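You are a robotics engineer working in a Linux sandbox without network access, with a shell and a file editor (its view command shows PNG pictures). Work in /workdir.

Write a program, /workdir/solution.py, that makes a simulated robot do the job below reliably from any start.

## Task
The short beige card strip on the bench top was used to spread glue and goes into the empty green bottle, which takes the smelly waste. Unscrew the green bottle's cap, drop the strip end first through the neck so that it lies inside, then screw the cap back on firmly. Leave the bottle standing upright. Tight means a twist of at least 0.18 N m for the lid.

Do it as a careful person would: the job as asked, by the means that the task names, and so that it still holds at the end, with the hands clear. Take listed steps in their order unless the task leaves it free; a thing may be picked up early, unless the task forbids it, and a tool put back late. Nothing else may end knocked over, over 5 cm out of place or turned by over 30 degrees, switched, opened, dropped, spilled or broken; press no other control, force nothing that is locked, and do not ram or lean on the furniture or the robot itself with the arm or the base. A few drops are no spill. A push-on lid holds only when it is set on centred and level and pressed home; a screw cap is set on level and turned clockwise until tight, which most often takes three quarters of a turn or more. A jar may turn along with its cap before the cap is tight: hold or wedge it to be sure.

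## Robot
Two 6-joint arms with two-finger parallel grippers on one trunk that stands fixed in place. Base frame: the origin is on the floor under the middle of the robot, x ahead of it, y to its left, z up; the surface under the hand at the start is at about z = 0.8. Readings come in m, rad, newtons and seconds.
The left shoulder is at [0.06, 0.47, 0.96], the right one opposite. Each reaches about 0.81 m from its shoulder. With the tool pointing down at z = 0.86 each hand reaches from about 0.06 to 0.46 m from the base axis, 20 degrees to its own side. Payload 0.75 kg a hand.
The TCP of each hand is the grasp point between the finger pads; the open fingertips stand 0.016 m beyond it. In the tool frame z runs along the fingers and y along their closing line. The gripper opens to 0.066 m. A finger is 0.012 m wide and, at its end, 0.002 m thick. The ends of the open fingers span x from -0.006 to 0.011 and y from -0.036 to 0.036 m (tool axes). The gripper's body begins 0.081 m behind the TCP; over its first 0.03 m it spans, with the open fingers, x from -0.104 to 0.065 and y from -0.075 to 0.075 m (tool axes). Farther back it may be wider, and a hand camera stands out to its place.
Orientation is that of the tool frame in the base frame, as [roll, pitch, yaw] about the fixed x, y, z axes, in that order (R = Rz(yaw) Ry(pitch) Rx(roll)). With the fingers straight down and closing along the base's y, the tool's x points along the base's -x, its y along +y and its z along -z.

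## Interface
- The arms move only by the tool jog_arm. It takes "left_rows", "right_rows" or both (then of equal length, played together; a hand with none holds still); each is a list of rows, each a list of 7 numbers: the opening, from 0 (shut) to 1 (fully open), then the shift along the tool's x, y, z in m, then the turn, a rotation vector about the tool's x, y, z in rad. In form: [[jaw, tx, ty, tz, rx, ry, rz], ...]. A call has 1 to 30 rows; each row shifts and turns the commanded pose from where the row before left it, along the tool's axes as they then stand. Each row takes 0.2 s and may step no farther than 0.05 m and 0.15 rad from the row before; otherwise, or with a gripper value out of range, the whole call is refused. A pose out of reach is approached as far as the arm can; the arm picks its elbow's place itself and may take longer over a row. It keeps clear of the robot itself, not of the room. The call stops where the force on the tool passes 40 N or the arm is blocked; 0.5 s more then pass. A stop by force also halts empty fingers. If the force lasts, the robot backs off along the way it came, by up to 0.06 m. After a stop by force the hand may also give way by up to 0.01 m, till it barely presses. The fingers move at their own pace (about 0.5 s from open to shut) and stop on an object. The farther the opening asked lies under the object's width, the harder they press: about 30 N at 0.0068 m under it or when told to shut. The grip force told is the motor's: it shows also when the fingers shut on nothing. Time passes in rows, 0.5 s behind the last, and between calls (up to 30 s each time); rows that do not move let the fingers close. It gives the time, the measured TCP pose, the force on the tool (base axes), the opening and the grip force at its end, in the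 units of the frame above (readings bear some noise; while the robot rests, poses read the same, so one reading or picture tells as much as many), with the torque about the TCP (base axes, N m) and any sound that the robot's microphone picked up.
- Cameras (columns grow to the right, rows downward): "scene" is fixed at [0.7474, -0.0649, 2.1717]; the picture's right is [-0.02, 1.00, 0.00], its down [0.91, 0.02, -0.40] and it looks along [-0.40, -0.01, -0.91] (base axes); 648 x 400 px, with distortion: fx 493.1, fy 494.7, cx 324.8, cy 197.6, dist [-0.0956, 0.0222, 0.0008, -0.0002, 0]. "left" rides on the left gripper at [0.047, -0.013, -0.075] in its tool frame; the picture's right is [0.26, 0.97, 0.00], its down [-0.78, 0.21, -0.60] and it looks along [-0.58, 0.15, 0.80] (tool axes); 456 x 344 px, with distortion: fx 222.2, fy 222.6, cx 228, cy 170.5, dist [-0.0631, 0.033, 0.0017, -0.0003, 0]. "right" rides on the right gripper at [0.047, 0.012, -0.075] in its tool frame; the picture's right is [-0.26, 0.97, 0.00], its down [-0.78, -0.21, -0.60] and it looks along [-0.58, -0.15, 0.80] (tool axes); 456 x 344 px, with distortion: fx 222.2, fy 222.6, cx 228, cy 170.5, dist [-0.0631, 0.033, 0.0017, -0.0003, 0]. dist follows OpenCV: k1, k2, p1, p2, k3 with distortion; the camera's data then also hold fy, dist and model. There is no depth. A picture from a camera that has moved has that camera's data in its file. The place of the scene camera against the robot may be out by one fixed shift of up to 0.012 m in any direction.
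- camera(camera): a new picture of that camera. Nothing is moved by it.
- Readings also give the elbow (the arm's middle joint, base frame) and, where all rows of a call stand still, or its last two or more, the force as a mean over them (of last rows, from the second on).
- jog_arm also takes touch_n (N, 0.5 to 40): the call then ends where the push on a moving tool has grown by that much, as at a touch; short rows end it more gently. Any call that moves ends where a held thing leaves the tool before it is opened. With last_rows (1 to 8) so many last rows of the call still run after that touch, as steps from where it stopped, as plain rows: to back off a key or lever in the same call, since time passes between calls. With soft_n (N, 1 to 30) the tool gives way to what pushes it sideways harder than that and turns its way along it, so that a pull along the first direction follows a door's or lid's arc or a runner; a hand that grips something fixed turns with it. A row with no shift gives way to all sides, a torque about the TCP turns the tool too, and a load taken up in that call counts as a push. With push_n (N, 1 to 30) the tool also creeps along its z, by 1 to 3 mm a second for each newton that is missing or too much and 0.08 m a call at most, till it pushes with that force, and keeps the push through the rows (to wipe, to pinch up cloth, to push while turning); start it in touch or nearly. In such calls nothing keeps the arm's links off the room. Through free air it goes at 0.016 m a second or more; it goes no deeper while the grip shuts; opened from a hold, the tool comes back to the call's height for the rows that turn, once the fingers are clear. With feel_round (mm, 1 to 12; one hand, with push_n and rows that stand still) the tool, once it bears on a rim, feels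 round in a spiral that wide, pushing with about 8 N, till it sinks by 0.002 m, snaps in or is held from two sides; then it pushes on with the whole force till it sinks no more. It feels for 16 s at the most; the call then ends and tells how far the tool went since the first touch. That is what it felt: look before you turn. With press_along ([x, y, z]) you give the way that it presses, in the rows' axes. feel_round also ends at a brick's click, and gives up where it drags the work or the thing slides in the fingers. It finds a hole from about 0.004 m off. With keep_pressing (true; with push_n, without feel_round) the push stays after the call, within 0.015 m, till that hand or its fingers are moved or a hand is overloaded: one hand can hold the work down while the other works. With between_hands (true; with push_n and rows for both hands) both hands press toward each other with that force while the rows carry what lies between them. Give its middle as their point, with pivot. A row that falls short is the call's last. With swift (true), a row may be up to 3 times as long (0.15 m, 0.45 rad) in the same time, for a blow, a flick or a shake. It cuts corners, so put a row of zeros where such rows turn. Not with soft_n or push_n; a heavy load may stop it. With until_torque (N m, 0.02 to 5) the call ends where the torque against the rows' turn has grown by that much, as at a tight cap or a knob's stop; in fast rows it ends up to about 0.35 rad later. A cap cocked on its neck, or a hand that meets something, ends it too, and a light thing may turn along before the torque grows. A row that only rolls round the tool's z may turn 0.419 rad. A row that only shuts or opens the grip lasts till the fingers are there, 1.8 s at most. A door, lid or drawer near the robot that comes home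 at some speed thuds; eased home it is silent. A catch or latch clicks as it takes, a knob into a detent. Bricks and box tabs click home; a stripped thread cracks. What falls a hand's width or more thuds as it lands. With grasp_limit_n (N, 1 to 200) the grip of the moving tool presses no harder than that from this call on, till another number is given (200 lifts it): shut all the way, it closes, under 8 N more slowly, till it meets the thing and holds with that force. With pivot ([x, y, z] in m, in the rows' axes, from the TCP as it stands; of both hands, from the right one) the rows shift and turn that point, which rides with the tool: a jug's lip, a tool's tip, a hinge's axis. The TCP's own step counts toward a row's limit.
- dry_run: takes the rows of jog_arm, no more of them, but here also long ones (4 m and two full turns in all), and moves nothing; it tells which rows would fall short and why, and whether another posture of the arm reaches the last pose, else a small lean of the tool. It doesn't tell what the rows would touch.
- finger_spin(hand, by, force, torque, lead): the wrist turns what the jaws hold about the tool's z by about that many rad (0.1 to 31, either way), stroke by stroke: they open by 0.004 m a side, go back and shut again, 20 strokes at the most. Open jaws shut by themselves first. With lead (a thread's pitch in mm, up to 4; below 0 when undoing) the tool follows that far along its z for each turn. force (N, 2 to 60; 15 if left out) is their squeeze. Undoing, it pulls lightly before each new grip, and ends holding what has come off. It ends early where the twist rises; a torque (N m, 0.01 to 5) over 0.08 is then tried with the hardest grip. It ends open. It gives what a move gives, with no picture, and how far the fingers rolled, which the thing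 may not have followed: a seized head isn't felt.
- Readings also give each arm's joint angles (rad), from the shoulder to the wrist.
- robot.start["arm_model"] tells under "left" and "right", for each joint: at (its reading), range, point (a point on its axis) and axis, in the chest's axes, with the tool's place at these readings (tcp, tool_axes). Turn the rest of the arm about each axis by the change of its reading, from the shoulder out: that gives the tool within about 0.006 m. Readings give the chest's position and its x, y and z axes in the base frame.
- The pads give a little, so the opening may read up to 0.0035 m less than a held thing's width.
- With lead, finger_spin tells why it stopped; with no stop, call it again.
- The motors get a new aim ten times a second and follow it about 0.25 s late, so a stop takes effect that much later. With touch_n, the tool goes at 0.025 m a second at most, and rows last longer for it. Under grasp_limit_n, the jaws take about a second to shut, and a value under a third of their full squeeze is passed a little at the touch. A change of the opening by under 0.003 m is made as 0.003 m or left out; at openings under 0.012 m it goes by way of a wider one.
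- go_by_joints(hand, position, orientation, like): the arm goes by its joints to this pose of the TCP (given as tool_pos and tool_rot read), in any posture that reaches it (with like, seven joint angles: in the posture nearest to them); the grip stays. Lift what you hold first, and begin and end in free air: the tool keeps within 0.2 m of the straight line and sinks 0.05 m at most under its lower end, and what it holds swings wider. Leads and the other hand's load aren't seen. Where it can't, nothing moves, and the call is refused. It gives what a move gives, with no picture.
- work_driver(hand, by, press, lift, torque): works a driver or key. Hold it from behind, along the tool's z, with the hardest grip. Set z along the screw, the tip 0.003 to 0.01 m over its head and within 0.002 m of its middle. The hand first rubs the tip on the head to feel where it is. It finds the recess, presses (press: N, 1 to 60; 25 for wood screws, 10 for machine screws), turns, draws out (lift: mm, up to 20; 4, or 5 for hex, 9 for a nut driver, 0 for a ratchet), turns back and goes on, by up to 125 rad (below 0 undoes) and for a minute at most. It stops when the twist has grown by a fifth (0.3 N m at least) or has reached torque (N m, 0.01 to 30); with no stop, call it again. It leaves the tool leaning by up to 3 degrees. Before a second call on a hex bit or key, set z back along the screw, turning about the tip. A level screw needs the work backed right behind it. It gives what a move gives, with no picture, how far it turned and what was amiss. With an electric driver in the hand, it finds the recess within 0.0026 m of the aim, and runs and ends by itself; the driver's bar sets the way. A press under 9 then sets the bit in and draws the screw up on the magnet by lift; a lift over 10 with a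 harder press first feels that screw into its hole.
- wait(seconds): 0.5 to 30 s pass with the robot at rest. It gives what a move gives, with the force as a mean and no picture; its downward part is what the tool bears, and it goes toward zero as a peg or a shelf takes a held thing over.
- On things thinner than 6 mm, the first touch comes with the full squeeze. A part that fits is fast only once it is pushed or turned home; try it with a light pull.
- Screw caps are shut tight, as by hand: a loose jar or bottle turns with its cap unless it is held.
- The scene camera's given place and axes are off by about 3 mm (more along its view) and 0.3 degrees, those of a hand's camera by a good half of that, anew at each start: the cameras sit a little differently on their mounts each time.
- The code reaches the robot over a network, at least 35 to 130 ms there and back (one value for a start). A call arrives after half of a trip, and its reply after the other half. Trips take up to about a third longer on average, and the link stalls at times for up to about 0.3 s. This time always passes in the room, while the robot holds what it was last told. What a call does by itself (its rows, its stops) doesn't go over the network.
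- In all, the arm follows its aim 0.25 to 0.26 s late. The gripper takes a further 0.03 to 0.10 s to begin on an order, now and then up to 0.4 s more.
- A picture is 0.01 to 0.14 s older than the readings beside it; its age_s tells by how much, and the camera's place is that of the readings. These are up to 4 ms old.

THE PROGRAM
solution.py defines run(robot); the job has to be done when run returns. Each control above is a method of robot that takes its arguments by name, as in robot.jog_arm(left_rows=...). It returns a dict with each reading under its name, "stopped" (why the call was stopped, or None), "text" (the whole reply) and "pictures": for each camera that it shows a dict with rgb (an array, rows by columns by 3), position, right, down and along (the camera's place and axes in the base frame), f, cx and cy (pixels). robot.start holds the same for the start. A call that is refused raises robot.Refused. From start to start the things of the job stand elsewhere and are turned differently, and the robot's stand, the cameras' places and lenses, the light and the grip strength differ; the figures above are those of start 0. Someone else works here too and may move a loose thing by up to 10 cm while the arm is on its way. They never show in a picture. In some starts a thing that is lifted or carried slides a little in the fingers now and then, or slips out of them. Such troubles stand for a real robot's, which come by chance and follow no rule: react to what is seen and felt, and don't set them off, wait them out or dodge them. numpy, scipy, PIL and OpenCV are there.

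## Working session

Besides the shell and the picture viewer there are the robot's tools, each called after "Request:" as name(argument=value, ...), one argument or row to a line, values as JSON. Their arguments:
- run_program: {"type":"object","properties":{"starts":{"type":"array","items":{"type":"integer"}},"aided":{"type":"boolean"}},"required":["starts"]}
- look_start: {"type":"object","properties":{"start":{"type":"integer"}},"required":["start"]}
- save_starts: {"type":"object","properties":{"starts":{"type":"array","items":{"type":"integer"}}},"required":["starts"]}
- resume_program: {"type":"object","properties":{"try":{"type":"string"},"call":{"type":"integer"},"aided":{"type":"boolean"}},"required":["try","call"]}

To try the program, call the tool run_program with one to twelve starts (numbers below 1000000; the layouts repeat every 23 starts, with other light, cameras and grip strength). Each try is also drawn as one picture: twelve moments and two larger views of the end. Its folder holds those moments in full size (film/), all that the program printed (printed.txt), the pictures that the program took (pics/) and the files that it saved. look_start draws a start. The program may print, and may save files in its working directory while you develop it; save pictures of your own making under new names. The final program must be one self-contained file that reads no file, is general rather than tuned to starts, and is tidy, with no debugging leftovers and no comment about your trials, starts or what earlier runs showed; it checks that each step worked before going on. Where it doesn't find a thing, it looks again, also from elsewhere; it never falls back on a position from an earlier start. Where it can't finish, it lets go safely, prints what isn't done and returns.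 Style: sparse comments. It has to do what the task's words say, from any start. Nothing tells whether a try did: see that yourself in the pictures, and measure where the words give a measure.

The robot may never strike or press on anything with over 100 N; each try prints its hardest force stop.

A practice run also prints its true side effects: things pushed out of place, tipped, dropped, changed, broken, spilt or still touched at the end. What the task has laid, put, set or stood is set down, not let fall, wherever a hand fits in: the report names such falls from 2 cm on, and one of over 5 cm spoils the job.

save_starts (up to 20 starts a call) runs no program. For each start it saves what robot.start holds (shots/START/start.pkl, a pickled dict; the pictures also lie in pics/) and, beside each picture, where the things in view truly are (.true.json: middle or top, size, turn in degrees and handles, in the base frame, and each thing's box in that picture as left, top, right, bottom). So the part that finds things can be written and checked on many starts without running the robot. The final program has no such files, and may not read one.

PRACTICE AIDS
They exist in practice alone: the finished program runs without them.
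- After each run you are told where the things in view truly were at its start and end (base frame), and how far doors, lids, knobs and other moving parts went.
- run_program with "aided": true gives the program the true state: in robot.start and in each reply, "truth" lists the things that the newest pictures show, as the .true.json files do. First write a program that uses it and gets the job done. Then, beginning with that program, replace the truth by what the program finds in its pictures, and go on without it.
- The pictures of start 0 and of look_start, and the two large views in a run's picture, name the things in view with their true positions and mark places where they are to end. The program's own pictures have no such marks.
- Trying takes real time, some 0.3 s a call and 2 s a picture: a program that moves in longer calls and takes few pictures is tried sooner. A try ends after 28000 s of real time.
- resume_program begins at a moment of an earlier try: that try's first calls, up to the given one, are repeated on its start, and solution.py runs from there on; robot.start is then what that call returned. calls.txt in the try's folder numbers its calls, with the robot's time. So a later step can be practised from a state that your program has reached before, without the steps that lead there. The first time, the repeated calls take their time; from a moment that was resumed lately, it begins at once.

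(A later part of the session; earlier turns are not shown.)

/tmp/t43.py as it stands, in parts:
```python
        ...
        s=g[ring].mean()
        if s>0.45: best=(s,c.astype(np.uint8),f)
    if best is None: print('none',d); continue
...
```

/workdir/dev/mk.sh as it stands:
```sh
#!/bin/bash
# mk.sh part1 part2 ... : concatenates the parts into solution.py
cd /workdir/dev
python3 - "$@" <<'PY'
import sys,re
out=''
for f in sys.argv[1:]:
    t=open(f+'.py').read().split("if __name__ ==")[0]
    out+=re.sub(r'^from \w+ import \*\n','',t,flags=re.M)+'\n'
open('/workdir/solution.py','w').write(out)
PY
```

View /tmp/m2.png

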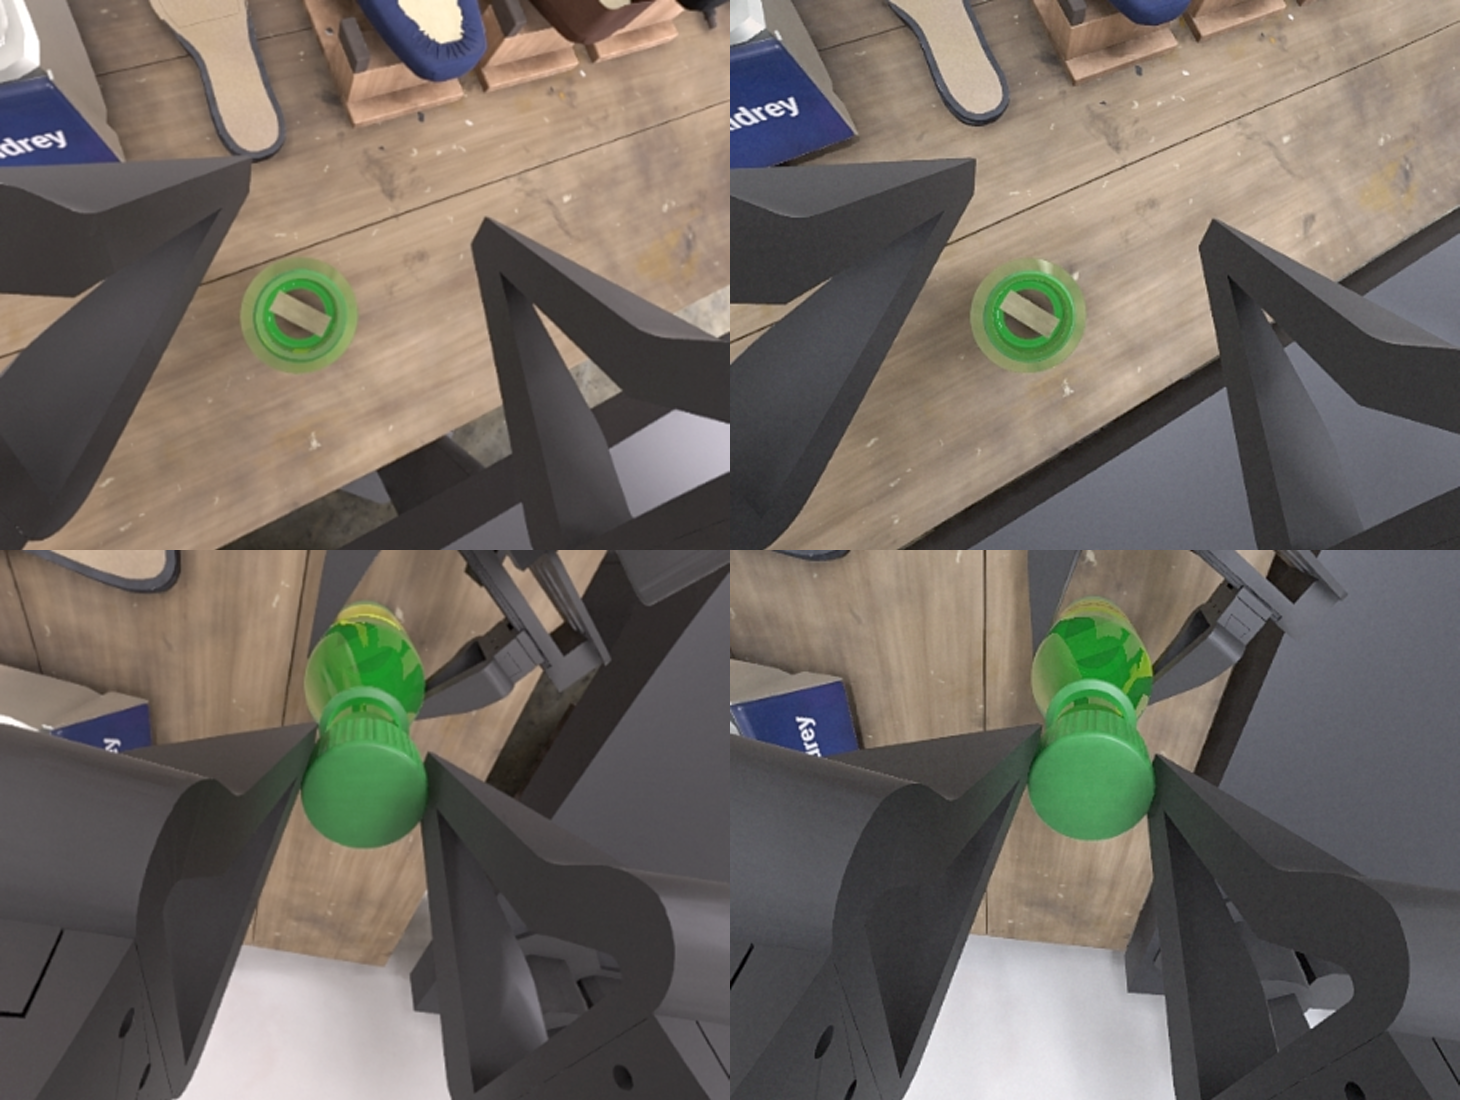

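Request:
run_program(
  starts=[610001,610002,610003,610004,610005,610006,610007,610008,610009,610010,610011,610012],
)

```text
start 610001: the program ran to its end; ended at 374 s after 190 calls; force stops 0; side effects: none; picture: runs/064_start610001/film.png
truly, at the start (base frame, m): thinner bottle middle [0.39, 0.116, 0.901], turned -130.0 degrees; card strip middle [0.492, -0.026, 0.801], turned -97.0 degrees; lid middle [0.39, 0.116, 0.998], turned -130.0 degrees; lasting margin middle [0.571, -0.348, 0.9], its own corners [[0.64, -0.32, 0.887], [0.522, -0.319, 0.914], [0.522, -0.372, 0.914], [0.64, -0.387, 0.887]], 44% lying open; bench stove knob middle [0.55, 0.358, 0.858], turned to 0.0 degrees (shut 0.0, open 150.0)
truly, at the end (base frame, m): thinner bottle middle [0.396, 0.116, 0.901], turned -129.0 degrees; lid middle [0.396, 0.116, 0.998], turned -127.0 degrees; lasting margin middle [0.571, -0.348, 0.9], its own corners [[0.64, -0.32, 0.887], [0.522, -0.319, 0.914], [0.522, -0.372, 0.914], [0.64, -0.387, 0.887]], 44% lying open; bench stove knob middle [0.55, 0.358, 0.858], turned to 0.0 degrees (shut 0.0, open 150.0)
truly, parts that move: bench stove knob turns from 0 (shut) to 150 (open) degrees: 0 at the start, 0 to 0 on the way, 0 at the end; pincer handle turns from 0 (shut) to 42 (open) degrees: 10 at the start, 10 to 10 on the way, 10 at the end
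Setback in drop_strip: the strip lay askew in the fingers and was drawn nearer
The cap bears 0.32 N m after 240 degrees.
Done: the strip is in the bottle and the cap is on tight.

start 610002: the program ran to its end; ended at 378 s after 184 calls; force stops 0; side effects: none; picture: runs/064_start610002/film.png
truly, at the start (base frame, m): thinner bottle middle [0.421, 0.093, 0.901], turned -141.0 degrees; card strip middle [0.378, -0.14, 0.801], turned 89.0 degrees; lid middle [0.421, 0.093, 0.998], turned -141.0 degrees; lasting margin middle [0.571, -0.348, 0.9], its own corners [[0.64, -0.32, 0.887], [0.522, -0.319, 0.914], [0.522, -0.372, 0.914], [0.64, -0.387, 0.887]], 44% lying open
truly, at the end (base frame, m): thinner bottle middle [0.424, 0.09, 0.901], turned -146.0 degrees; lasting margin middle [0.571, -0.348, 0.9], its own corners [[0.64, -0.32, 0.887], [0.522, -0.319, 0.914], [0.522, -0.372, 0.914], [0.64, -0.387, 0.887]], 44% lying open; bench stove knob middle [0.55, 0.358, 0.858], turned to 0.0 degrees (shut 0.0, open 150.0); lid middle [0.424, 0.09, 0.999], turned -134.0 degrees
truly, parts that move: bench stove knob turns from 0 (shut) to 150 (open) degrees: 0 at the start, 0 to 0 on the way, 0 at the end; pincer handle turns from 0 (shut) to 42 (open) degrees: 10 at the start, 10 to 10 on the way, 10 at the end
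The cap bears 0.37 N m after 244 degrees.
Done: the strip is in the bottle and the cap is on tight.

start 610003: the program ran to its end; ended at 393 s after 203 calls; force stops 0; side effects: none; picture: runs/064_start610003/film.png
truly, at the start (base frame, m): thinner bottle middle [0.471, 0.146, 0.901], turned -148.0 degrees; card strip middle [0.502, -0.016, 0.801], turned -27.0 degrees; lid middle [0.471, 0.146, 0.998], turned -148.0 degrees; lasting margin middle [0.571, -0.348, 0.9], its own corners [[0.64, -0.32, 0.887], [0.522, -0.319, 0.914], [0.522, -0.372, 0.914], [0.64, -0.387, 0.887]], 44% lying open; bench stove knob middle [0.55, 0.358, 0.858], turned to 0.0 degrees (shut 0.0, open 150.0)
truly, at the end (base frame, m): thinner bottle middle [0.474, 0.149, 0.901], turned -149.0 degrees; lasting margin middle [0.571, -0.348, 0.9], its own corners [[0.64, -0.32, 0.887], [0.522, -0.319, 0.914], [0.522, -0.372, 0.914], [0.64, -0.387, 0.887]], 44% lying open; lid middle [0.474, 0.149, 0.999], turned -144.0 degrees; bench stove knob middle [0.55, 0.358, 0.858], turned to 0.0 degrees (shut 0.0, open 150.0); lasting margin middle [0.571, -0.202, 0.901], its own corners [[0.64, -0.163, 0.887], [0.522, -0.178, 0.915], [0.522, -0.231, 0.916], [0.64, -0.23, 0.887]], 49% lying open
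truly, parts that move: bench stove knob turns from 0 (shut) to 150 (open) degrees: 0 at the start, 0 to 0 on the way, 0 at the end; pincer handle turns from 0 (shut) to 42 (open) degrees: 10 at the start, 10 to 10 on the way, 10 at the end
The cap bears 0.38 N m after 265 degrees.
Done: the strip is in the bottle and the cap is on tight.

start 610004: the program ran to its end; ended at 458 s after 231 calls; force stops 0; side effects: none; picture: runs/064_start610004/film.png
truly, at the start (base frame, m): thinner bottle middle [0.453, 0.206, 0.901], turned 93.0 degrees; card strip middle [0.459, 0.11, 0.801], turned 124.0 degrees; lid middle [0.453, 0.206, 0.998], turned 93.0 degrees; lasting margin middle [0.571, -0.298, 0.9], its own corners [[0.64, -0.27, 0.887], [0.522, -0.269, 0.914], [0.522, -0.322, 0.914], [0.64, -0.337, 0.887]], 44% lying open; bench stove knob middle [0.55, 0.408, 0.858], turned to 0.0 degrees (shut 0.0, open 150.0)
truly, at the end (base frame, m): thinner bottle middle [0.453, 0.209, 0.901], turned 93.0 degrees; lid middle [0.453, 0.209, 0.999], turned 100.0 degrees; bench stove knob middle [0.55, 0.408, 0.858], turned to 0.0 degrees (shut 0.0, open 150.0); lasting margin middle [0.571, -0.298, 0.9], its own corners [[0.64, -0.27, 0.887], [0.522, -0.269, 0.914], [0.522, -0.322, 0.914], [0.64, -0.337, 0.887]], 44% lying open
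truly, parts that move: bench stove knob turns from 0 (shut) to 150 (open) degrees: 0 at the start, 0 to 0 on the way, 0 at the end
Setback in drop_strip: the strip is not where it was
The cap bears 0.34 N m after 240 degrees.
Done: the strip is in the bottle and the cap is on tight.

start 610005: the program ran to its end; ended at 390 s after 203 calls; force stops 0; side effects: none; picture: runs/064_start610005/film.png
truly, at the start (base frame, m): thinner bottle middle [0.468, 0.12, 0.901], turned -60.0 degrees; card strip middle [0.37, 0.045, 0.801], turned 90.0 degrees; lid middle [0.468, 0.12, 0.998], turned -60.0 degrees; lasting margin middle [0.571, -0.348, 0.9], its own corners [[0.64, -0.32, 0.887], [0.522, -0.319, 0.914], [0.522, -0.372, 0.914], [0.64, -0.387, 0.887]], 44% lying open
truly, at the end (base frame, m): thinner bottle middle [0.468, 0.121, 0.901], turned -59.0 degrees; lasting margin middle [0.571, -0.348, 0.9], its own corners [[0.64, -0.32, 0.887], [0.522, -0.319, 0.914], [0.522, -0.372, 0.914], [0.64, -0.387, 0.887]], 44% lying open; bench stove knob middle [0.55, 0.358, 0.858], turned to 0.0 degrees (shut 0.0, open 150.0); lid middle [0.468, 0.121, 0.998], turned -57.0 degrees; lasting margin middle [0.571, -0.202, 0.901], its own corners [[0.64, -0.163, 0.887], [0.522, -0.178, 0.915], [0.522, -0.231, 0.916], [0.64, -0.23, 0.887]], 49% lying open
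truly, parts that move: bench stove knob turns from 0 (shut) to 150 (open) degrees: 0 at the start, 0 to 0 on the way, 0 at the end; pincer handle turns from 0 (shut) to 42 (open) degrees: 10 at the start, 10 to 10 on the way, 10 at the end
The cap bears 0.36 N m after 239 degrees.
Done: the strip is in the bottle and the cap is on tight.

start 610006: the program ran to its end; ended at 459 s after 243 calls; force stops 0; side effects: none; picture: runs/064_start610006/film.png
truly, at the start (base frame, m): thinner bottle middle [0.35, 0.147, 0.901], turned -172.0 degrees; card strip middle [0.423, 0.043, 0.801], turned 174.0 degrees; lid middle [0.35, 0.147, 0.998], turned -173.0 degrees; lasting margin middle [0.521, -0.348, 0.9], its own corners [[0.59, -0.32, 0.887], [0.472, -0.319, 0.914], [0.472, -0.372, 0.914], [0.59, -0.387, 0.887]], 44% lying open; bench stove knob middle [0.5, 0.358, 0.858], turned to 0.0 degrees (shut 0.0, open 150.0); lasting margin middle [0.521, -0.202, 0.901], its own corners [[0.59, -0.163, 0.887], [0.472, -0.178, 0.915], [0.472, -0.231, 0.916], [0.59, -0.23, 0.887]], 49% lying open; shoe on its last middle [0.59, -0.349, 0.853], turned 180.0 degrees; pincer handle middle [0.58, -0.485, 0.809], turned to 10.0 degrees (shut 0.0, open 42.0)
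truly, at the end (base frame, m): thinner bottle middle [0.352, 0.147, 0.901], turned -171.0 degrees; lid middle [0.352, 0.147, 0.999], turned 180.0 degrees; lasting margin middle [0.521, -0.348, 0.9], its own corners [[0.59, -0.32, 0.887], [0.472, -0.319, 0.914], [0.472, -0.372, 0.914], [0.59, -0.387, 0.887]], 44% lying open; bench stove knob middle [0.5, 0.358, 0.858], turned to 0.0 degrees (shut 0.0, open 150.0); lasting margin middle [0.521, -0.202, 0.901], its own corners [[0.59, -0.163, 0.887], [0.472, -0.178, 0.915], [0.472, -0.231, 0.916], [0.59, -0.23, 0.887]], 49% lying open; shoe on its last middle [0.59, -0.349, 0.853], turned 180.0 degrees
truly, parts that move: bench stove knob turns from 0 (shut) to 150 (open) degrees: 0 at the start, 0 to 0 on the way, 0 at the end; pincer handle turns from 0 (shut) to 42 (open) degrees: 10 at the start, 10 to 10 on the way, 10 at the end
Setback in drop_strip: the strip is not where it was
The cap bears 0.41 N m after 241 degrees.
Done: the strip is in the bottle and the cap is on tight.

start 610007: the program ran to its end; ended at 498 s after 246 calls; force stops 0; side effects: none; picture: runs/064_start610007/film.png
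truly, at the start (base frame, m): thinner bottle middle [0.467, 0.112, 0.901], turned -170.0 degrees; card strip middle [0.48, -0.053, 0.801], turned 123.0 degrees; lid middle [0.467, 0.112, 0.998], turned -170.0 degrees; lasting margin middle [0.571, -0.348, 0.9], its own corners [[0.64, -0.32, 0.887], [0.522, -0.319, 0.914], [0.522, -0.372, 0.914], [0.64, -0.387, 0.887]], 44% lying open
truly, at the end (base frame, m): thinner bottle middle [0.472, 0.107, 0.901], turned -178.0 degrees; lasting margin middle [0.571, -0.348, 0.9], its own corners [[0.64, -0.32, 0.887], [0.522, -0.319, 0.914], [0.522, -0.372, 0.914], [0.64, -0.387, 0.887]], 44% lying open; bench stove knob middle [0.55, 0.358, 0.858], turned to 0.0 degrees (shut 0.0, open 150.0); lid middle [0.472, 0.107, 0.999], turned -161.0 degrees; lasting margin middle [0.571, -0.202, 0.901], its own corners [[0.64, -0.163, 0.887], [0.522, -0.178, 0.915], [0.522, -0.231, 0.916], [0.64, -0.23, 0.887]], 49% lying open
truly, parts that move: bench stove knob turns from 0 (shut) to 150 (open) degrees: 0 at the start, 0 to 0 on the way, 0 at the end
Setback in drop_strip: the strip lay askew in the fingers and was drawn nearer
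Setback in drop_strip: the strip is not where it was
Setback in drop_strip: the strip lay askew in the fingers and was drawn nearer
The cap bears 0.31 N m after 255 degrees.
Done: the strip is in the bottle and the cap is on tight.

start 610008: the program ran to its end; ended at 367 s after 190 calls; force stops 0; side effects: none; picture: runs/064_start610008/film.png
truly, at the start (base frame, m): thinner bottle middle [0.389, 0.198, 0.901], turned -46.0 degrees; card strip middle [0.425, 0.103, 0.801], turned 63.0 degrees; lid middle [0.389, 0.198, 0.998], turned -46.0 degrees; lasting margin middle [0.571, -0.298, 0.9], its own corners [[0.64, -0.27, 0.887], [0.522, -0.269, 0.914], [0.522, -0.322, 0.914], [0.64, -0.337, 0.887]], 44% lying open; bench stove knob middle [0.55, 0.408, 0.858], turned to 0.0 degrees (shut 0.0, open 150.0)
truly, at the end (base frame, m): thinner bottle middle [0.39, 0.196, 0.901], turned -46.0 degrees; lid middle [0.39, 0.196, 0.999], turned -31.0 degrees; bench stove knob middle [0.55, 0.408, 0.858], turned to 0.0 degrees (shut 0.0, open 150.0); lasting margin middle [0.571, -0.298, 0.9], its own corners [[0.64, -0.27, 0.887], [0.522, -0.269, 0.914], [0.522, -0.322, 0.914], [0.64, -0.337, 0.887]], 44% lying open
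truly, parts that move: bench stove knob turns from 0 (shut) to 150 (open) degrees: 0 at the start, 0 to 0 on the way, 0 at the end
The cap bears 0.41 N m after 240 degrees.
Done: the strip is in the bottle and the cap is on tight.

start 610009: the program ran to its end; ended at 381 s after 187 calls; force stops 0; side effects: none; picture: runs/064_start610009/film.png
truly, at the start (base frame, m): thinner bottle middle [0.312, 0.097, 0.901], turned -169.0 degrees; card strip middle [0.301, 0.003, 0.801], turned -118.0 degrees; lid middle [0.312, 0.097, 0.998], turned -169.0 degrees; lasting margin middle [0.571, -0.348, 0.9], its own corners [[0.64, -0.32, 0.887], [0.522, -0.319, 0.914], [0.522, -0.372, 0.914], [0.64, -0.387, 0.887]], 44% lying open
truly, at the end (base frame, m): thinner bottle middle [0.314, 0.1, 0.901], turned -169.0 degrees; lid middle [0.314, 0.1, 0.999], turned -162.0 degrees; lasting margin middle [0.571, -0.348, 0.9], its own corners [[0.64, -0.32, 0.887], [0.522, -0.319, 0.914], [0.522, -0.372, 0.914], [0.64, -0.387, 0.887]], 44% lying open; bench stove knob middle [0.55, 0.358, 0.858], turned to 0.0 degrees (shut 0.0, open 150.0)
truly, parts that move: bench stove knob turns from 0 (shut) to 150 (open) degrees: 0 at the start, 0 to 0 on the way, 0 at the end; pincer handle turns from 0 (shut) to 42 (open) degrees: 10 at the start, 10 to 10 on the way, 10 at the end
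Setback in drop_strip: the strip slipped out of the fingers
The cap bears 0.33 N m after 241 degrees.
Done: the strip is in the bottle and the cap is on tight.

start 610010: the program ran to its end; ended at 448 s after 215 calls; force stops 0; side effects: none; picture: runs/064_start610010/film.png
truly, at the start (base frame, m): thinner bottle middle [0.25, 0.159, 0.901], turned 11.0 degrees; card strip middle [0.381, 0.07, 0.801], turned -86.0 degrees; lid middle [0.25, 0.159, 0.998], turned 11.0 degrees; lasting margin middle [0.521, -0.348, 0.9], its own corners [[0.59, -0.32, 0.887], [0.472, -0.319, 0.914], [0.472, -0.372, 0.914], [0.59, -0.387, 0.887]], 44% lying open; bench stove knob middle [0.5, 0.358, 0.858], turned to 0.0 degrees (shut 0.0, open 150.0); lasting margin middle [0.521, -0.202, 0.901], its own corners [[0.59, -0.163, 0.887], [0.472, -0.178, 0.915], [0.472, -0.231, 0.916], [0.59, -0.23, 0.887]], 49% lying open; shoe on its last middle [0.59, -0.349, 0.853], turned 180.0 degrees; pincer handle middle [0.58, -0.485, 0.809], turned to 10.0 degrees (shut 0.0, open 42.0)
truly, at the end (base frame, m): thinner bottle middle [0.258, 0.154, 0.901], turned 10.0 degrees; lid middle [0.258, 0.154, 0.999], turned 18.0 degrees; lasting margin middle [0.521, -0.348, 0.9], its own corners [[0.59, -0.32, 0.887], [0.472, -0.319, 0.914], [0.472, -0.372, 0.914], [0.59, -0.387, 0.887]], 44% lying open; bench stove knob middle [0.5, 0.358, 0.858], turned to 0.0 degrees (shut 0.0, open 150.0); lasting margin middle [0.521, -0.202, 0.901], its own corners [[0.59, -0.163, 0.887], [0.472, -0.178, 0.915], [0.472, -0.231, 0.916], [0.59, -0.23, 0.887]], 49% lying open; shoe on its last middle [0.59, -0.349, 0.853], turned 180.0 degrees
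truly, parts that move: bench stove knob turns from 0 (shut) to 150 (open) degrees: 0 at the start, 0 to 0 on the way, 0 at the end; pincer handle turns from 0 (shut) to 42 (open) degrees: 10 at the start, 10 to 10 on the way, 10 at the end
Setback in drop_strip: the strip is not seen in the bottle
The strip is out of sight, but it was let go in the neck and heard to land.
The cap bears 0.39 N m after 242 degrees.
Done: the strip is in the bottle and the cap is on tight.

start 610011: the program ran to its end; ended at 397 s after 206 calls; force stops 0; side effects: none; picture: runs/064_start610011/film.png
truly, at the start (base frame, m): thinner bottle middle [0.388, 0.281, 0.901], turned -70.0 degrees; card strip middle [0.359, 0.108, 0.801], turned 101.0 degrees; lid middle [0.388, 0.281, 0.998], turned -70.0 degrees; lasting margin middle [0.571, -0.348, 0.9], its own corners [[0.64, -0.32, 0.887], [0.522, -0.319, 0.914], [0.522, -0.372, 0.914], [0.64, -0.387, 0.887]], 44% lying open; bench stove knob middle [0.55, 0.358, 0.858], turned to 0.0 degrees (shut 0.0, open 150.0)
truly, at the end (base frame, m): thinner bottle middle [0.389, 0.279, 0.901], turned -73.0 degrees; lid middle [0.389, 0.279, 0.999], turned -63.0 degrees; lasting margin middle [0.571, -0.348, 0.9], its own corners [[0.64, -0.32, 0.887], [0.522, -0.319, 0.914], [0.522, -0.372, 0.914], [0.64, -0.387, 0.887]], 44% lying open; bench stove knob middle [0.55, 0.358, 0.858], turned to 0.0 degrees (shut 0.0, open 150.0)
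truly, parts that move: bench stove knob turns from 0 (shut) to 150 (open) degrees: 0 at the start, 0 to 0 on the way, 0 at the end
The cap bears 0.31 N m after 244 degrees.
Done: the strip is in the bottle and the cap is on tight.

start 610012: the program ran to its end; ended at 578 s after 284 calls; force stops 0; side effects: none; picture: runs/064_start610012/film.png
truly, at the start (base frame, m): thinner bottle middle [0.302, 0.038, 0.901], turned 172.0 degrees; card strip middle [0.447, -0.084, 0.801], turned -80.0 degrees; lid middle [0.302, 0.038, 0.998], turned 172.0 degrees; lasting margin middle [0.521, -0.202, 0.901], its own corners [[0.59, -0.163, 0.887], [0.472, -0.178, 0.915], [0.472, -0.231, 0.916], [0.59, -0.231, 0.887]], 49% lying open; bench stove knob middle [0.5, 0.358, 0.858], turned to 0.0 degrees (shut 0.0, open 150.0); lasting margin middle [0.521, -0.348, 0.9], its own corners [[0.59, -0.32, 0.887], [0.472, -0.319, 0.914], [0.472, -0.372, 0.914], [0.59, -0.388, 0.887]], 44% lying open
truly, at the end (base frame, m): thinner bottle middle [0.299, 0.034, 0.901], turned 174.0 degrees; lasting margin middle [0.521, -0.348, 0.9], its own corners [[0.59, -0.32, 0.887], [0.472, -0.319, 0.914], [0.472, -0.372, 0.914], [0.59, -0.388, 0.887]], 44% lying open; bench stove knob middle [0.5, 0.358, 0.858], turned to 0.0 degrees (shut 0.0, open 150.0); lasting margin middle [0.521, -0.202, 0.901], its own corners [[0.59, -0.163, 0.887], [0.472, -0.178, 0.915], [0.472, -0.231, 0.916], [0.59, -0.231, 0.887]], 49% lying open; shoe on its last middle [0.59, -0.35, 0.853], turned 180.0 degrees; lid middle [0.299, 0.034, 0.999], turned 178.0 degrees; pincer handle middle [0.58, -0.485, 0.809], turned to 10.0 degrees (shut 0.0, open 42.0); pincers middle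 [0.578, -0.506, 0.809], turned 9.0 degrees
truly, parts that move: bench stove knob turns from 0 (shut) to 150 (open) degrees: 0 at the start, 0 to 0 on the way, 0 at the end; pincer handle turns from 0 (shut) to 42 (open) degrees: 10 at the start, 10 to 10 on the way, 10 at the end
Setback in drop_strip: the strip lay askew in the fingers and was drawn nearer
Setback in drop_strip: the strip lay askew in the fingers and was drawn nearer
Setback in drop_strip: the strip lay askew in the fingers and was drawn nearer
Setback in drop_strip: the strip is not where it was
The cap bears 0.42 N m after 242 degrees.
Done: the strip is in the bottle and the cap is on tight.
```

```bash
cd /workdir && ls src && cat src/mk.sh && sed -n 1,20p solution.py && grep -n "^def \|^class \|^    def " solution.py
```

```text
a_geo.py
b_bench.py
c_see.py
d_hand.py
dv.py
e_job.py
e_job_old.py
mk.sh
x1.py
x2.py
x3.py
x4.py
x5.py
x6.py
x7.py
x8.py
x9.py
z_dev.py
#!/bin/bash
# mk.sh main [run call] : dev build;  mk.sh main final : clean build
cd /workdir/src
python3 - "$@" <<'PY'
import sys,re
a=sys.argv[1:]; final=a[-1]=='final'
out=''
for f in ['a_geo','b_bench','c_see','d_hand']+a[0].split(',')+([] if final else ['z_dev']):
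    out+=re.sub(r'^from \w+ import \*\n+','\n\n',open(f+'.py').read(),flags=re.M)
if final:
    out=re.sub(r'^.*#D\n','',out,flags=re.M)
    out=re.sub(r'\n{4,}','\n\n\n',out)
elif len(a)>2: out+='REPLAY = (%r, %s)\n'%(a[1],a[2])
open('/workdir/solution.py','w').write(out)
compile(out,'solution.py','exec')
PY
"""Puts the card strip into the green bottle and screws the cap back on."""
from collections import namedtuple
from functools import cache, partial
from itertools import product

import cv2
import numpy as np
from scipy.spatial.transform import Rotation

BENCH = 0.8
UP = np.array([0.0, 0.0, 1.0])
LEVEL = np.array([1.0, 1.0, 0.0])
norm = np.linalg.norm


class Setback(Exception):
    """A step did not work and may be tried again."""


class Lost(Setback):
16:class Setback(Exception):
20:class Lost(Setback):
24:def turn(vector):
28:def rotvec(R):
32:def unit(v):
36:def wrap(angle):
40:def toward(heading):
44:def bearing(v):
48:def apart(a, b):
52:def on_bench(p):
56:def tool_axes(heading, tilt=0.0, roll=0.0):
61:def grid(xs, ys, z=BENCH):
65:def blur(image, sigma):
69:def disc(radius):
73:def morph(mask, operation, radius):
77:def sample(image, uv, how=cv2.INTER_LINEAR):
82:class View:
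85:    def __init__(self, picture):
96:    def project(self, points, p=None, R=None):
107:    def shows(self, uv):
112:    def hide(self, corners):
118:def wood_mask(rgb):
128:def patched(mask, radius):
132:def grain(image, mask, sigma):
138:class Bench:
142:    def __init__(self, view):
166:    def layers(view):
170:    def flatten(self, view, layers, wood, p, R, points):
180:    def locate(self, view):
245:def greenness(view):
250:def spot(view, profile, near, span):
269:def find_edges(image, uv, normals, tints, reach):
284:def fit(view, outline, p, R, spread, reaches=(12, 8, 5, 3, 2, 2)):
312:def pierced(points, eye, profile, begin, end):
318:def flanks(eye, profile, heights):
329:def circle(eye, radius, height):
338:def rims(profile):
342:def gather(parts):
346:def bottle_outline(eye, capped):
374:def strip_outline(eye, free):
389:def cap_outline(eye):
398:def against_wood(view, low, high, height):
406:    def widely(image):
415:def patches(mask, least, most):
424:def extent(points):
430:def strip_in(view, low, high):
449:def upright_strip_in(view, bench):
461:def card_in_mouth(view, mouth):
478:class Robot:
481:    def __init__(self, robot):
484:    def call(self, name, **arguments):
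493:    def view(self, camera):
497:class Hand:
515:    def __init__(self, robot, side):
527:    def read(self, name):
530:    def gap(self):
533:    def read_pose(self):
536:    def chain(self, q):
545:    def joints(self):
552:    def pose(self):
556:    def solve(self, p, R, like=(0, 0, 0, 0, 1.0, 0), margin=0.03):
575:    def sweep(self, points, R):
583:    def hull(self, q):
589:    def heading(self, p):
592:    def look(self, bench=None):
608:    def holds(self):
611:    def take(self, load):
615:    def check_load(self):
619:    def tip(self):
622:    def load_tilt(self):
626:    def look_past_load(self, bench=None):
633:    def see_load(self, enough):
646:    def learn(self, view, p, R, covariance):
661:    def play(self, steps, **options):
673:    def backlash(q):
678:    def follow(self, path, gently=False, **options):
700:    def line(self, p, R=None, step=0.035, **options):
712:    def move(self, p, R=None, step=0.035, gently=False):
717:    def settle(self, p, R, within=0.001, tries=5):
727:    def swing(self, goal):
740:    def nudge(self, shift):
747:    def touch_down(self, p, R):
759:    def roll(self, angle, rise=0.0, pace=0.3, **options):
763:    def grip(self, gap, force=200):
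779:def seats(origin, axes, pivot, shifts, pitches):
785:def held_cap():
792:def held_strip(plan):
801:def held_bottle(hand, foot, capped):
809:def pinch_pose(plan, middle, axis):
815:def from_bottle(points, foot):
821:class Job:
822:    def __init__(self, robot):
831:    def from_clutter(self, points):
835:    def clearance(self, hand, q):
842:    def travel(self, hand, p, R, like=(0, 0, 0, 0, 1.0, 0)):
857:    def leave(self, hand):
874:    def put_down(self, hand):
902:    def rest(self, hand):
910:    def clear_hands(self):
916:    def overviews(self):
928:    def find_bottle(self):
936:    def find_strip(self):
943:    def find_cap(self):
953:    def refresh(self):
960:    def see_bottle(self, hand, level=False, height_doubt=0.002):
975:    def strip_inside(self):
986:    def see_strip(self, hand, level=False):
993:    def see_cap(self, level=False):
1006:    def side_grip(self, foot, back=0.0):
1010:    def can_hold(self, foot):
1013:    def drop_axes(self, hand, foot, tilt, lean=0.0):
1019:    def can_drop(self, hand, foot, tilt):
1026:    def pinches(self):
1040:    def plan(self, with_strip):
1068:    def reach_bottle(self):
1083:    def hold_bottle(self):
1090:    def over_mouth(self, roll):
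1104:    def grip_cap(self, roll):
1113:    def bring(self, goal):
1143:    def stand(self, hand, upright, floor):
1170:    def take_cap_off(self):
1189:    def fetch_cap(self):
1205:    def seat_cap(self):
1240:    def bears_twist(self):
1248:    def tighten(self, mouth):
1269:    def pinch(self, plan):
1303:    def tip_over(self):
1321:    def see_held_strip(self, hand):
1331:    def thread(self, hand):
1365:    def insert(self, hand):
1385:    def unscrew(self):
1395:    def drop_strip(self):
1419:    def screw_on(self):
1431:    def put_back(self):
1438:    def attempt(self, step):
1452:def run(robot):
```

```bash
cd /workdir && sed -i 's/if s>0.45/if s>0.3/' /tmp/t43.py && python3 /tmp/t43.py 064; sed -n 445,476p solution.py; sed -n 960,992p solution.py; sed -n 1269,1461p solution.py
```

```text
    misfit, place = min(found, key=lambda f: f[0], default=(np.inf, None))
    return place if misfit < 3 else None


def upright_strip_in(view, bench):
    """The place of a new streak of the card's hue, as the fixed camera shows the strip on an edge, or None."""
    points, _, wood, now = against_wood(view, *bench.corners, STRIP_W / 2)
    red, green, _ = now - against_wood(bench.view, *bench.corners, STRIP_W / 2)[3]
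    hue = blur(np.minimum(green - red, now[1] - now[0]), 1.5)
    for core, _, around in patches(hue > 0.035, 120, 1500):
        length, _, place = extent(points[core])
        if 0.025 < length < 0.07 and 0.06 < hue[core].max() < 0.2 and wood[around].mean() > 0.9:
            return place
    return None


def card_in_mouth(view, mouth):
    """Whether the mouth, seen from above, shows a patch that is about as pale as the wood around and yellower."""
    steps = np.arange(-0.008, 0.0081, 0.0005)
    points = grid(mouth[0] + steps, mouth[1] + steps, mouth[2])
    wood = np.median(view.rgb[wood_mask(view.rgb)], axis=0)
    red, green, blue = np.log((sample(view.soft, view.project(points)) + 2) / (wood + 2)).transpose(2, 0, 1)
    card = (green > -0.9) & (green - red > 0.03) & (green - red < 0.25) & (np.abs(green - blue) < 0.3)
    return morph(card & (apart(points, mouth) < 0.008), cv2.MORPH_OPEN, 2).sum() > 40


BEARING_N = 18
LEFTMOST = 0.58  # A wall stands beyond the bench's left end.
OUT_OF_REACH = 'hand out of reach'
# A held thing. Its seats are frames in the hand's from which its outline is fitted; the first is the intended one.
Load = namedtuple('Load', 'name width tilt outline corners tip seats spread reaches')

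    def see_bottle(self, hand, level=False, height_doubt=0.002):
        """Renews the bottle's place from a hand's picture. Gives the middle of its mouth."""
        view = hand.look_past_load(self.bench if level else None)
        outline, spread = partial(bottle_outline, capped=self.capped), [0.02, 0.02, height_doubt, 0.01, 0.01]
        near, _ = spot(view, BODY, self.foot, 0.13)
        fits = [fit(view, outline, start, np.eye(3), spread) for start in (near, self.foot)]
        foot, axes, quality = max(fits, key=lambda f: f[2])
        if quality < 0.5:
            raise Setback('the bottle is not where it was')
        moved = apart(foot, self.foot)
        self.foot = on_bench(foot + GRIP_Z * axes[:, 2])
        if moved > 0.035:
            raise Setback('the bottle has moved')
        return foot + RIM * axes[:, 2]

    def strip_inside(self):
        """Looks down through the neck for the strip."""
        hand = self.left
        self.rest(self.right)
        R = self.drop_axes(hand, self.foot, 0.8)
        self.travel(hand, self.foot + 0.27 * UP - 0.03 * R[:, 2], R)
        hand.way_out = 0.04 * UP
        mouth = self.see_bottle(hand, level=True)
        hand.settle(mouth + 0.115 * UP - R @ hand.eye, R, within=0.002)
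        return card_in_mouth(hand.look(), mouth)

    def see_strip(self, hand, level=False):
        middle, axis = self.strip
        found = strip_in(hand.look(self.bench if level else None), middle - 0.08, middle + 0.08)
        if not found or apart(found[0], middle) > 0.03 or abs(found[1] @ axis) < 0.97:
            raise Setback('the strip is not where it was')
        self.strip = found

    def pinch(self, plan):
        hand = plan.hand
        heading = hand.heading(self.strip[0])
        hand.grip(0.04)
        back = min(0.17, apart(self.strip[0], hand.shoulder) - 0.29)
        self.travel(hand, self.strip[0] - back * toward(heading) + 0.25 * UP, tool_axes(heading, 0.1))
        self.see_strip(hand, level=True)
        p, R = pinch_pose(plan, *self.strip)
        self.tried.append(R)
        self.travel(hand, p + 0.025 * UP - 0.05 * R[:, 2], R)
        hand.way_out = 0.08 * UP
        self.see_strip(hand, level=True)
        p, R = pinch_pose(plan, *self.strip)
        hand.settle(p + 0.02 * UP - 0.02 * R[:, 2], R, within=0.002)
        self.see_strip(hand)
        p, R = pinch_pose(plan, *self.strip)
        hand.settle(p + 0.012 * UP, R)
        hand.touch_down(p, R)
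        for _ in range(3):
            if hand.grip(0, 6) < STRIP_GAP + 0.0004:
                break
            hand.nudge(0.002 * UP)
        if hand.gap() > STRIP_GAP + 0.0004 or abs(plan.skew) > 0.35:
            hand.line(hand.pose()[0] + 0.002 * UP - 0.035 * unit(R[:, 2] * LEVEL), step=0.005)
            self.tried.pop()
            raise Setback('the strip lay askew in the fingers and was drawn nearer')
        if not hand.take(held_strip(plan)):
            raise Setback('the fingers missed the strip')
        hand.move(hand.pose()[0] + 0.02 * UP, step=0.005)
        self.leave(hand)
        if not hand.load:
            raise Setback('the strip slipped out of the fingers')
        self.tried.pop()

    def tip_over(self):
        """Finds the strip standing on an edge, and lays it flat by shutting the fingers from one side of it."""
        self.strip = upright_strip_in(next(self.overviews()), self.bench)
        if not self.strip:
            raise Lost('the card strip is not in sight')
        place, plan = self.plan(True)
        self.bring(place)
        self.clear_hands()
        hand, (_, R) = plan.hand, pinch_pose(plan, *self.strip)
        p = self.strip[0] + 0.009 * UP + 0.017 * R[:, 1] - R @ TIP
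        hand.grip(hand.WIDEST)
        self.travel(hand, p + 0.09 * UP, R)
        hand.way_out = 0.08 * UP
        hand.look(self.bench)
        hand.settle(p + 0.025 * UP, R, within=0.002)
        hand.settle(p, R, within=0.002)
        hand.grip(0, 6)

    def see_held_strip(self, hand):
        """Measures the strip's seat with its free end against the green of the bottle's shoulder."""
        for lean in (LEAN, LEAN / 3):
            R = self.drop_axes(hand, self.foot, hand.load.tilt, lean)
            sight = R @ (hand.tip() - hand.eye)
            hand.move(self.foot + 0.13 * UP + sight * (RIM - 0.11) / sight[2] - R @ hand.tip(), R)
            if hand.see_load(0.8) and self.can_drop(hand, self.foot, hand.load_tilt()):
                return
        raise Setback('the strip sits badly in the fingers')

    def thread(self, hand):
        """Hooks the strip's low corner into the mouth, straightens it, and slants it so that it will fall flat."""
        side, tilt = np.sign(hand.shoulder[1]), hand.load_tilt()
        ahead = unit(self.drop_axes(hand, self.foot, tilt)[:, 2] * LEVEL)
        across = side * np.cross(ahead, UP)

        def pose(aside, height, lean=LEAN, pitch=0.0, back=0.0):
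            R = self.drop_axes(hand, self.foot, tilt + side * pitch, lean)
            corner = hand.tip() + [0, side * STRIP_W / 2, 0]
            return mouth + aside * across + height * UP - back * ahead - R @ corner, R

        mouth = self.foot + RIM * UP
        hand.settle(*pose(0.004, 0.015, back=0.07), within=0.002)
        mouth = self.see_bottle(hand, height_doubt=0.01)
        hand.move(*pose(0.004, 0.018))
        again = self.see_bottle(hand, height_doubt=0.01)
        if apart(again, mouth) > 0.008:
            return False
        mouth = (mouth + again) / 2
        hand.settle(*pose(0.003, 0.011))
        hooking = (0.005, 0.003), (0.006, -0.0042), (0.0105, -0.0058)
        straightening = (0.0115, -0.008, LEAN / 2), (0.012, -0.013, 0), (0.009, -0.019, 0, TOPPLE, 0.003 * side)
        for ways, give in ((hooking, 0.003), (straightening, 0.007)):
            tip = hand.tip()
            for way in ways:
                hand.move(*pose(*way), step=0.003, gently=True)
                if hand.pose()[0][2] > pose(*way)[0][2] + 0.005:
                    return False
            seen = hand.see_load(0.7)
            slid = hand.seat[1].T @ (hand.tip() - tip)
            if not seen or slid[2] < -give or norm(slid[:2]) > give + 0.001:
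                return False
        return True

    def insert(self, hand):
        R = self.drop_axes(hand, self.foot, hand.load.tilt, LEAN)
        ahead = unit(self.drop_axes(hand, self.foot, hand.load.tilt)[:, 2] * LEVEL)
        before = self.foot + (RIM + 0.034) * UP - (0.11 if hand is self.right else 0.07) * ahead
        self.travel(hand, before - R @ hand.tip(), R)
        hand.way_out = 0.06 * UP - 0.02 * ahead
        for _ in range(3):
            self.see_bottle(hand, level=True)
            self.see_held_strip(hand)
            if self.thread(hand):
                hand.grip(0.04)
                self.landed, hand.load = 'thud' in str(self.robot.readings.get('heard')), None
                self.leave(hand)
                return
            hand.move(hand.pose()[0] + 0.035 * UP, step=0.006)
            hand.move(before - R @ hand.tip(), R)
        raise Setback('the strip does not go into the neck')

    # The steps of the job

    def unscrew(self):
        self.refresh()
        if self.capped:
            self.find_strip()
            self.bring(self.plan(True)[0])
            self.take_cap_off()
        self.clear_hands()
        if self.cap is None:
            raise Setback('the cap slipped out of the fingers')

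    def drop_strip(self):
        self.refresh()
        try:
            self.find_strip()
        except Lost:
            if self.strip_inside():
                return
            if self.landed:
                print('The strip is out of sight, but it was let go in the neck and heard to land.')
                return
            self.tip_over()
            raise Setback('the strip stood on an edge')
        self.landed = False
        place, plan = self.plan(True)
        self.bring(place)
        self.leave(self.right)
        if plan.hand is self.left:
            self.rest(self.right)
        self.pinch(plan)
        self.strip = None
        self.insert(plan.hand)
        if not self.strip_inside():
            raise Setback('the strip is not seen in the bottle')

    def screw_on(self):
        self.refresh()
        self.bring(self.plan(False)[0])
        if self.capped:
            self.take_cap_off()
        else:
            self.hold_bottle()
            self.fetch_cap()
        self.tighten(self.seat_cap())
        self.tight = True
        self.leave(self.left)

    def put_back(self):
        self.refresh()
        self.bring(self.home)
        self.find_bottle()
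        if apart(self.foot, self.home) > 0.04:
            raise Setback('the bottle is not in its place')

    def attempt(self, step):
        """Runs a step till it works or a thing is lost. Tells whether it worked."""
        for _ in range(TRIES):
            try:
                step()
                return True
            except (Setback, np.linalg.LinAlgError, cv2.error) as setback:
                print(f'Setback in {step.__name__}: {setback}')
                self.upset = True
                if isinstance(setback, Lost):
                    break
        return False


def run(robot):
    job = Job(robot)
    inside = job.attempt(job.unscrew) and job.attempt(job.drop_strip)
    closed = job.tight or job.attempt(job.screw_on)
    standing = job.home is None or job.attempt(job.put_back)
    clear = job.attempt(job.clear_hands)
    undone = [text for done, text in (
        (inside, 'the strip is not known to be in the bottle'), (closed, 'the cap is not on tight'),
        (standing, 'the bottle is not known to stand in its place'), (clear, 'the hands are not clear')) if not done]
    print('Not done: ' + '; '.join(undone) if undone else 'Done: the strip is in the bottle and the cap is on tight.')
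```

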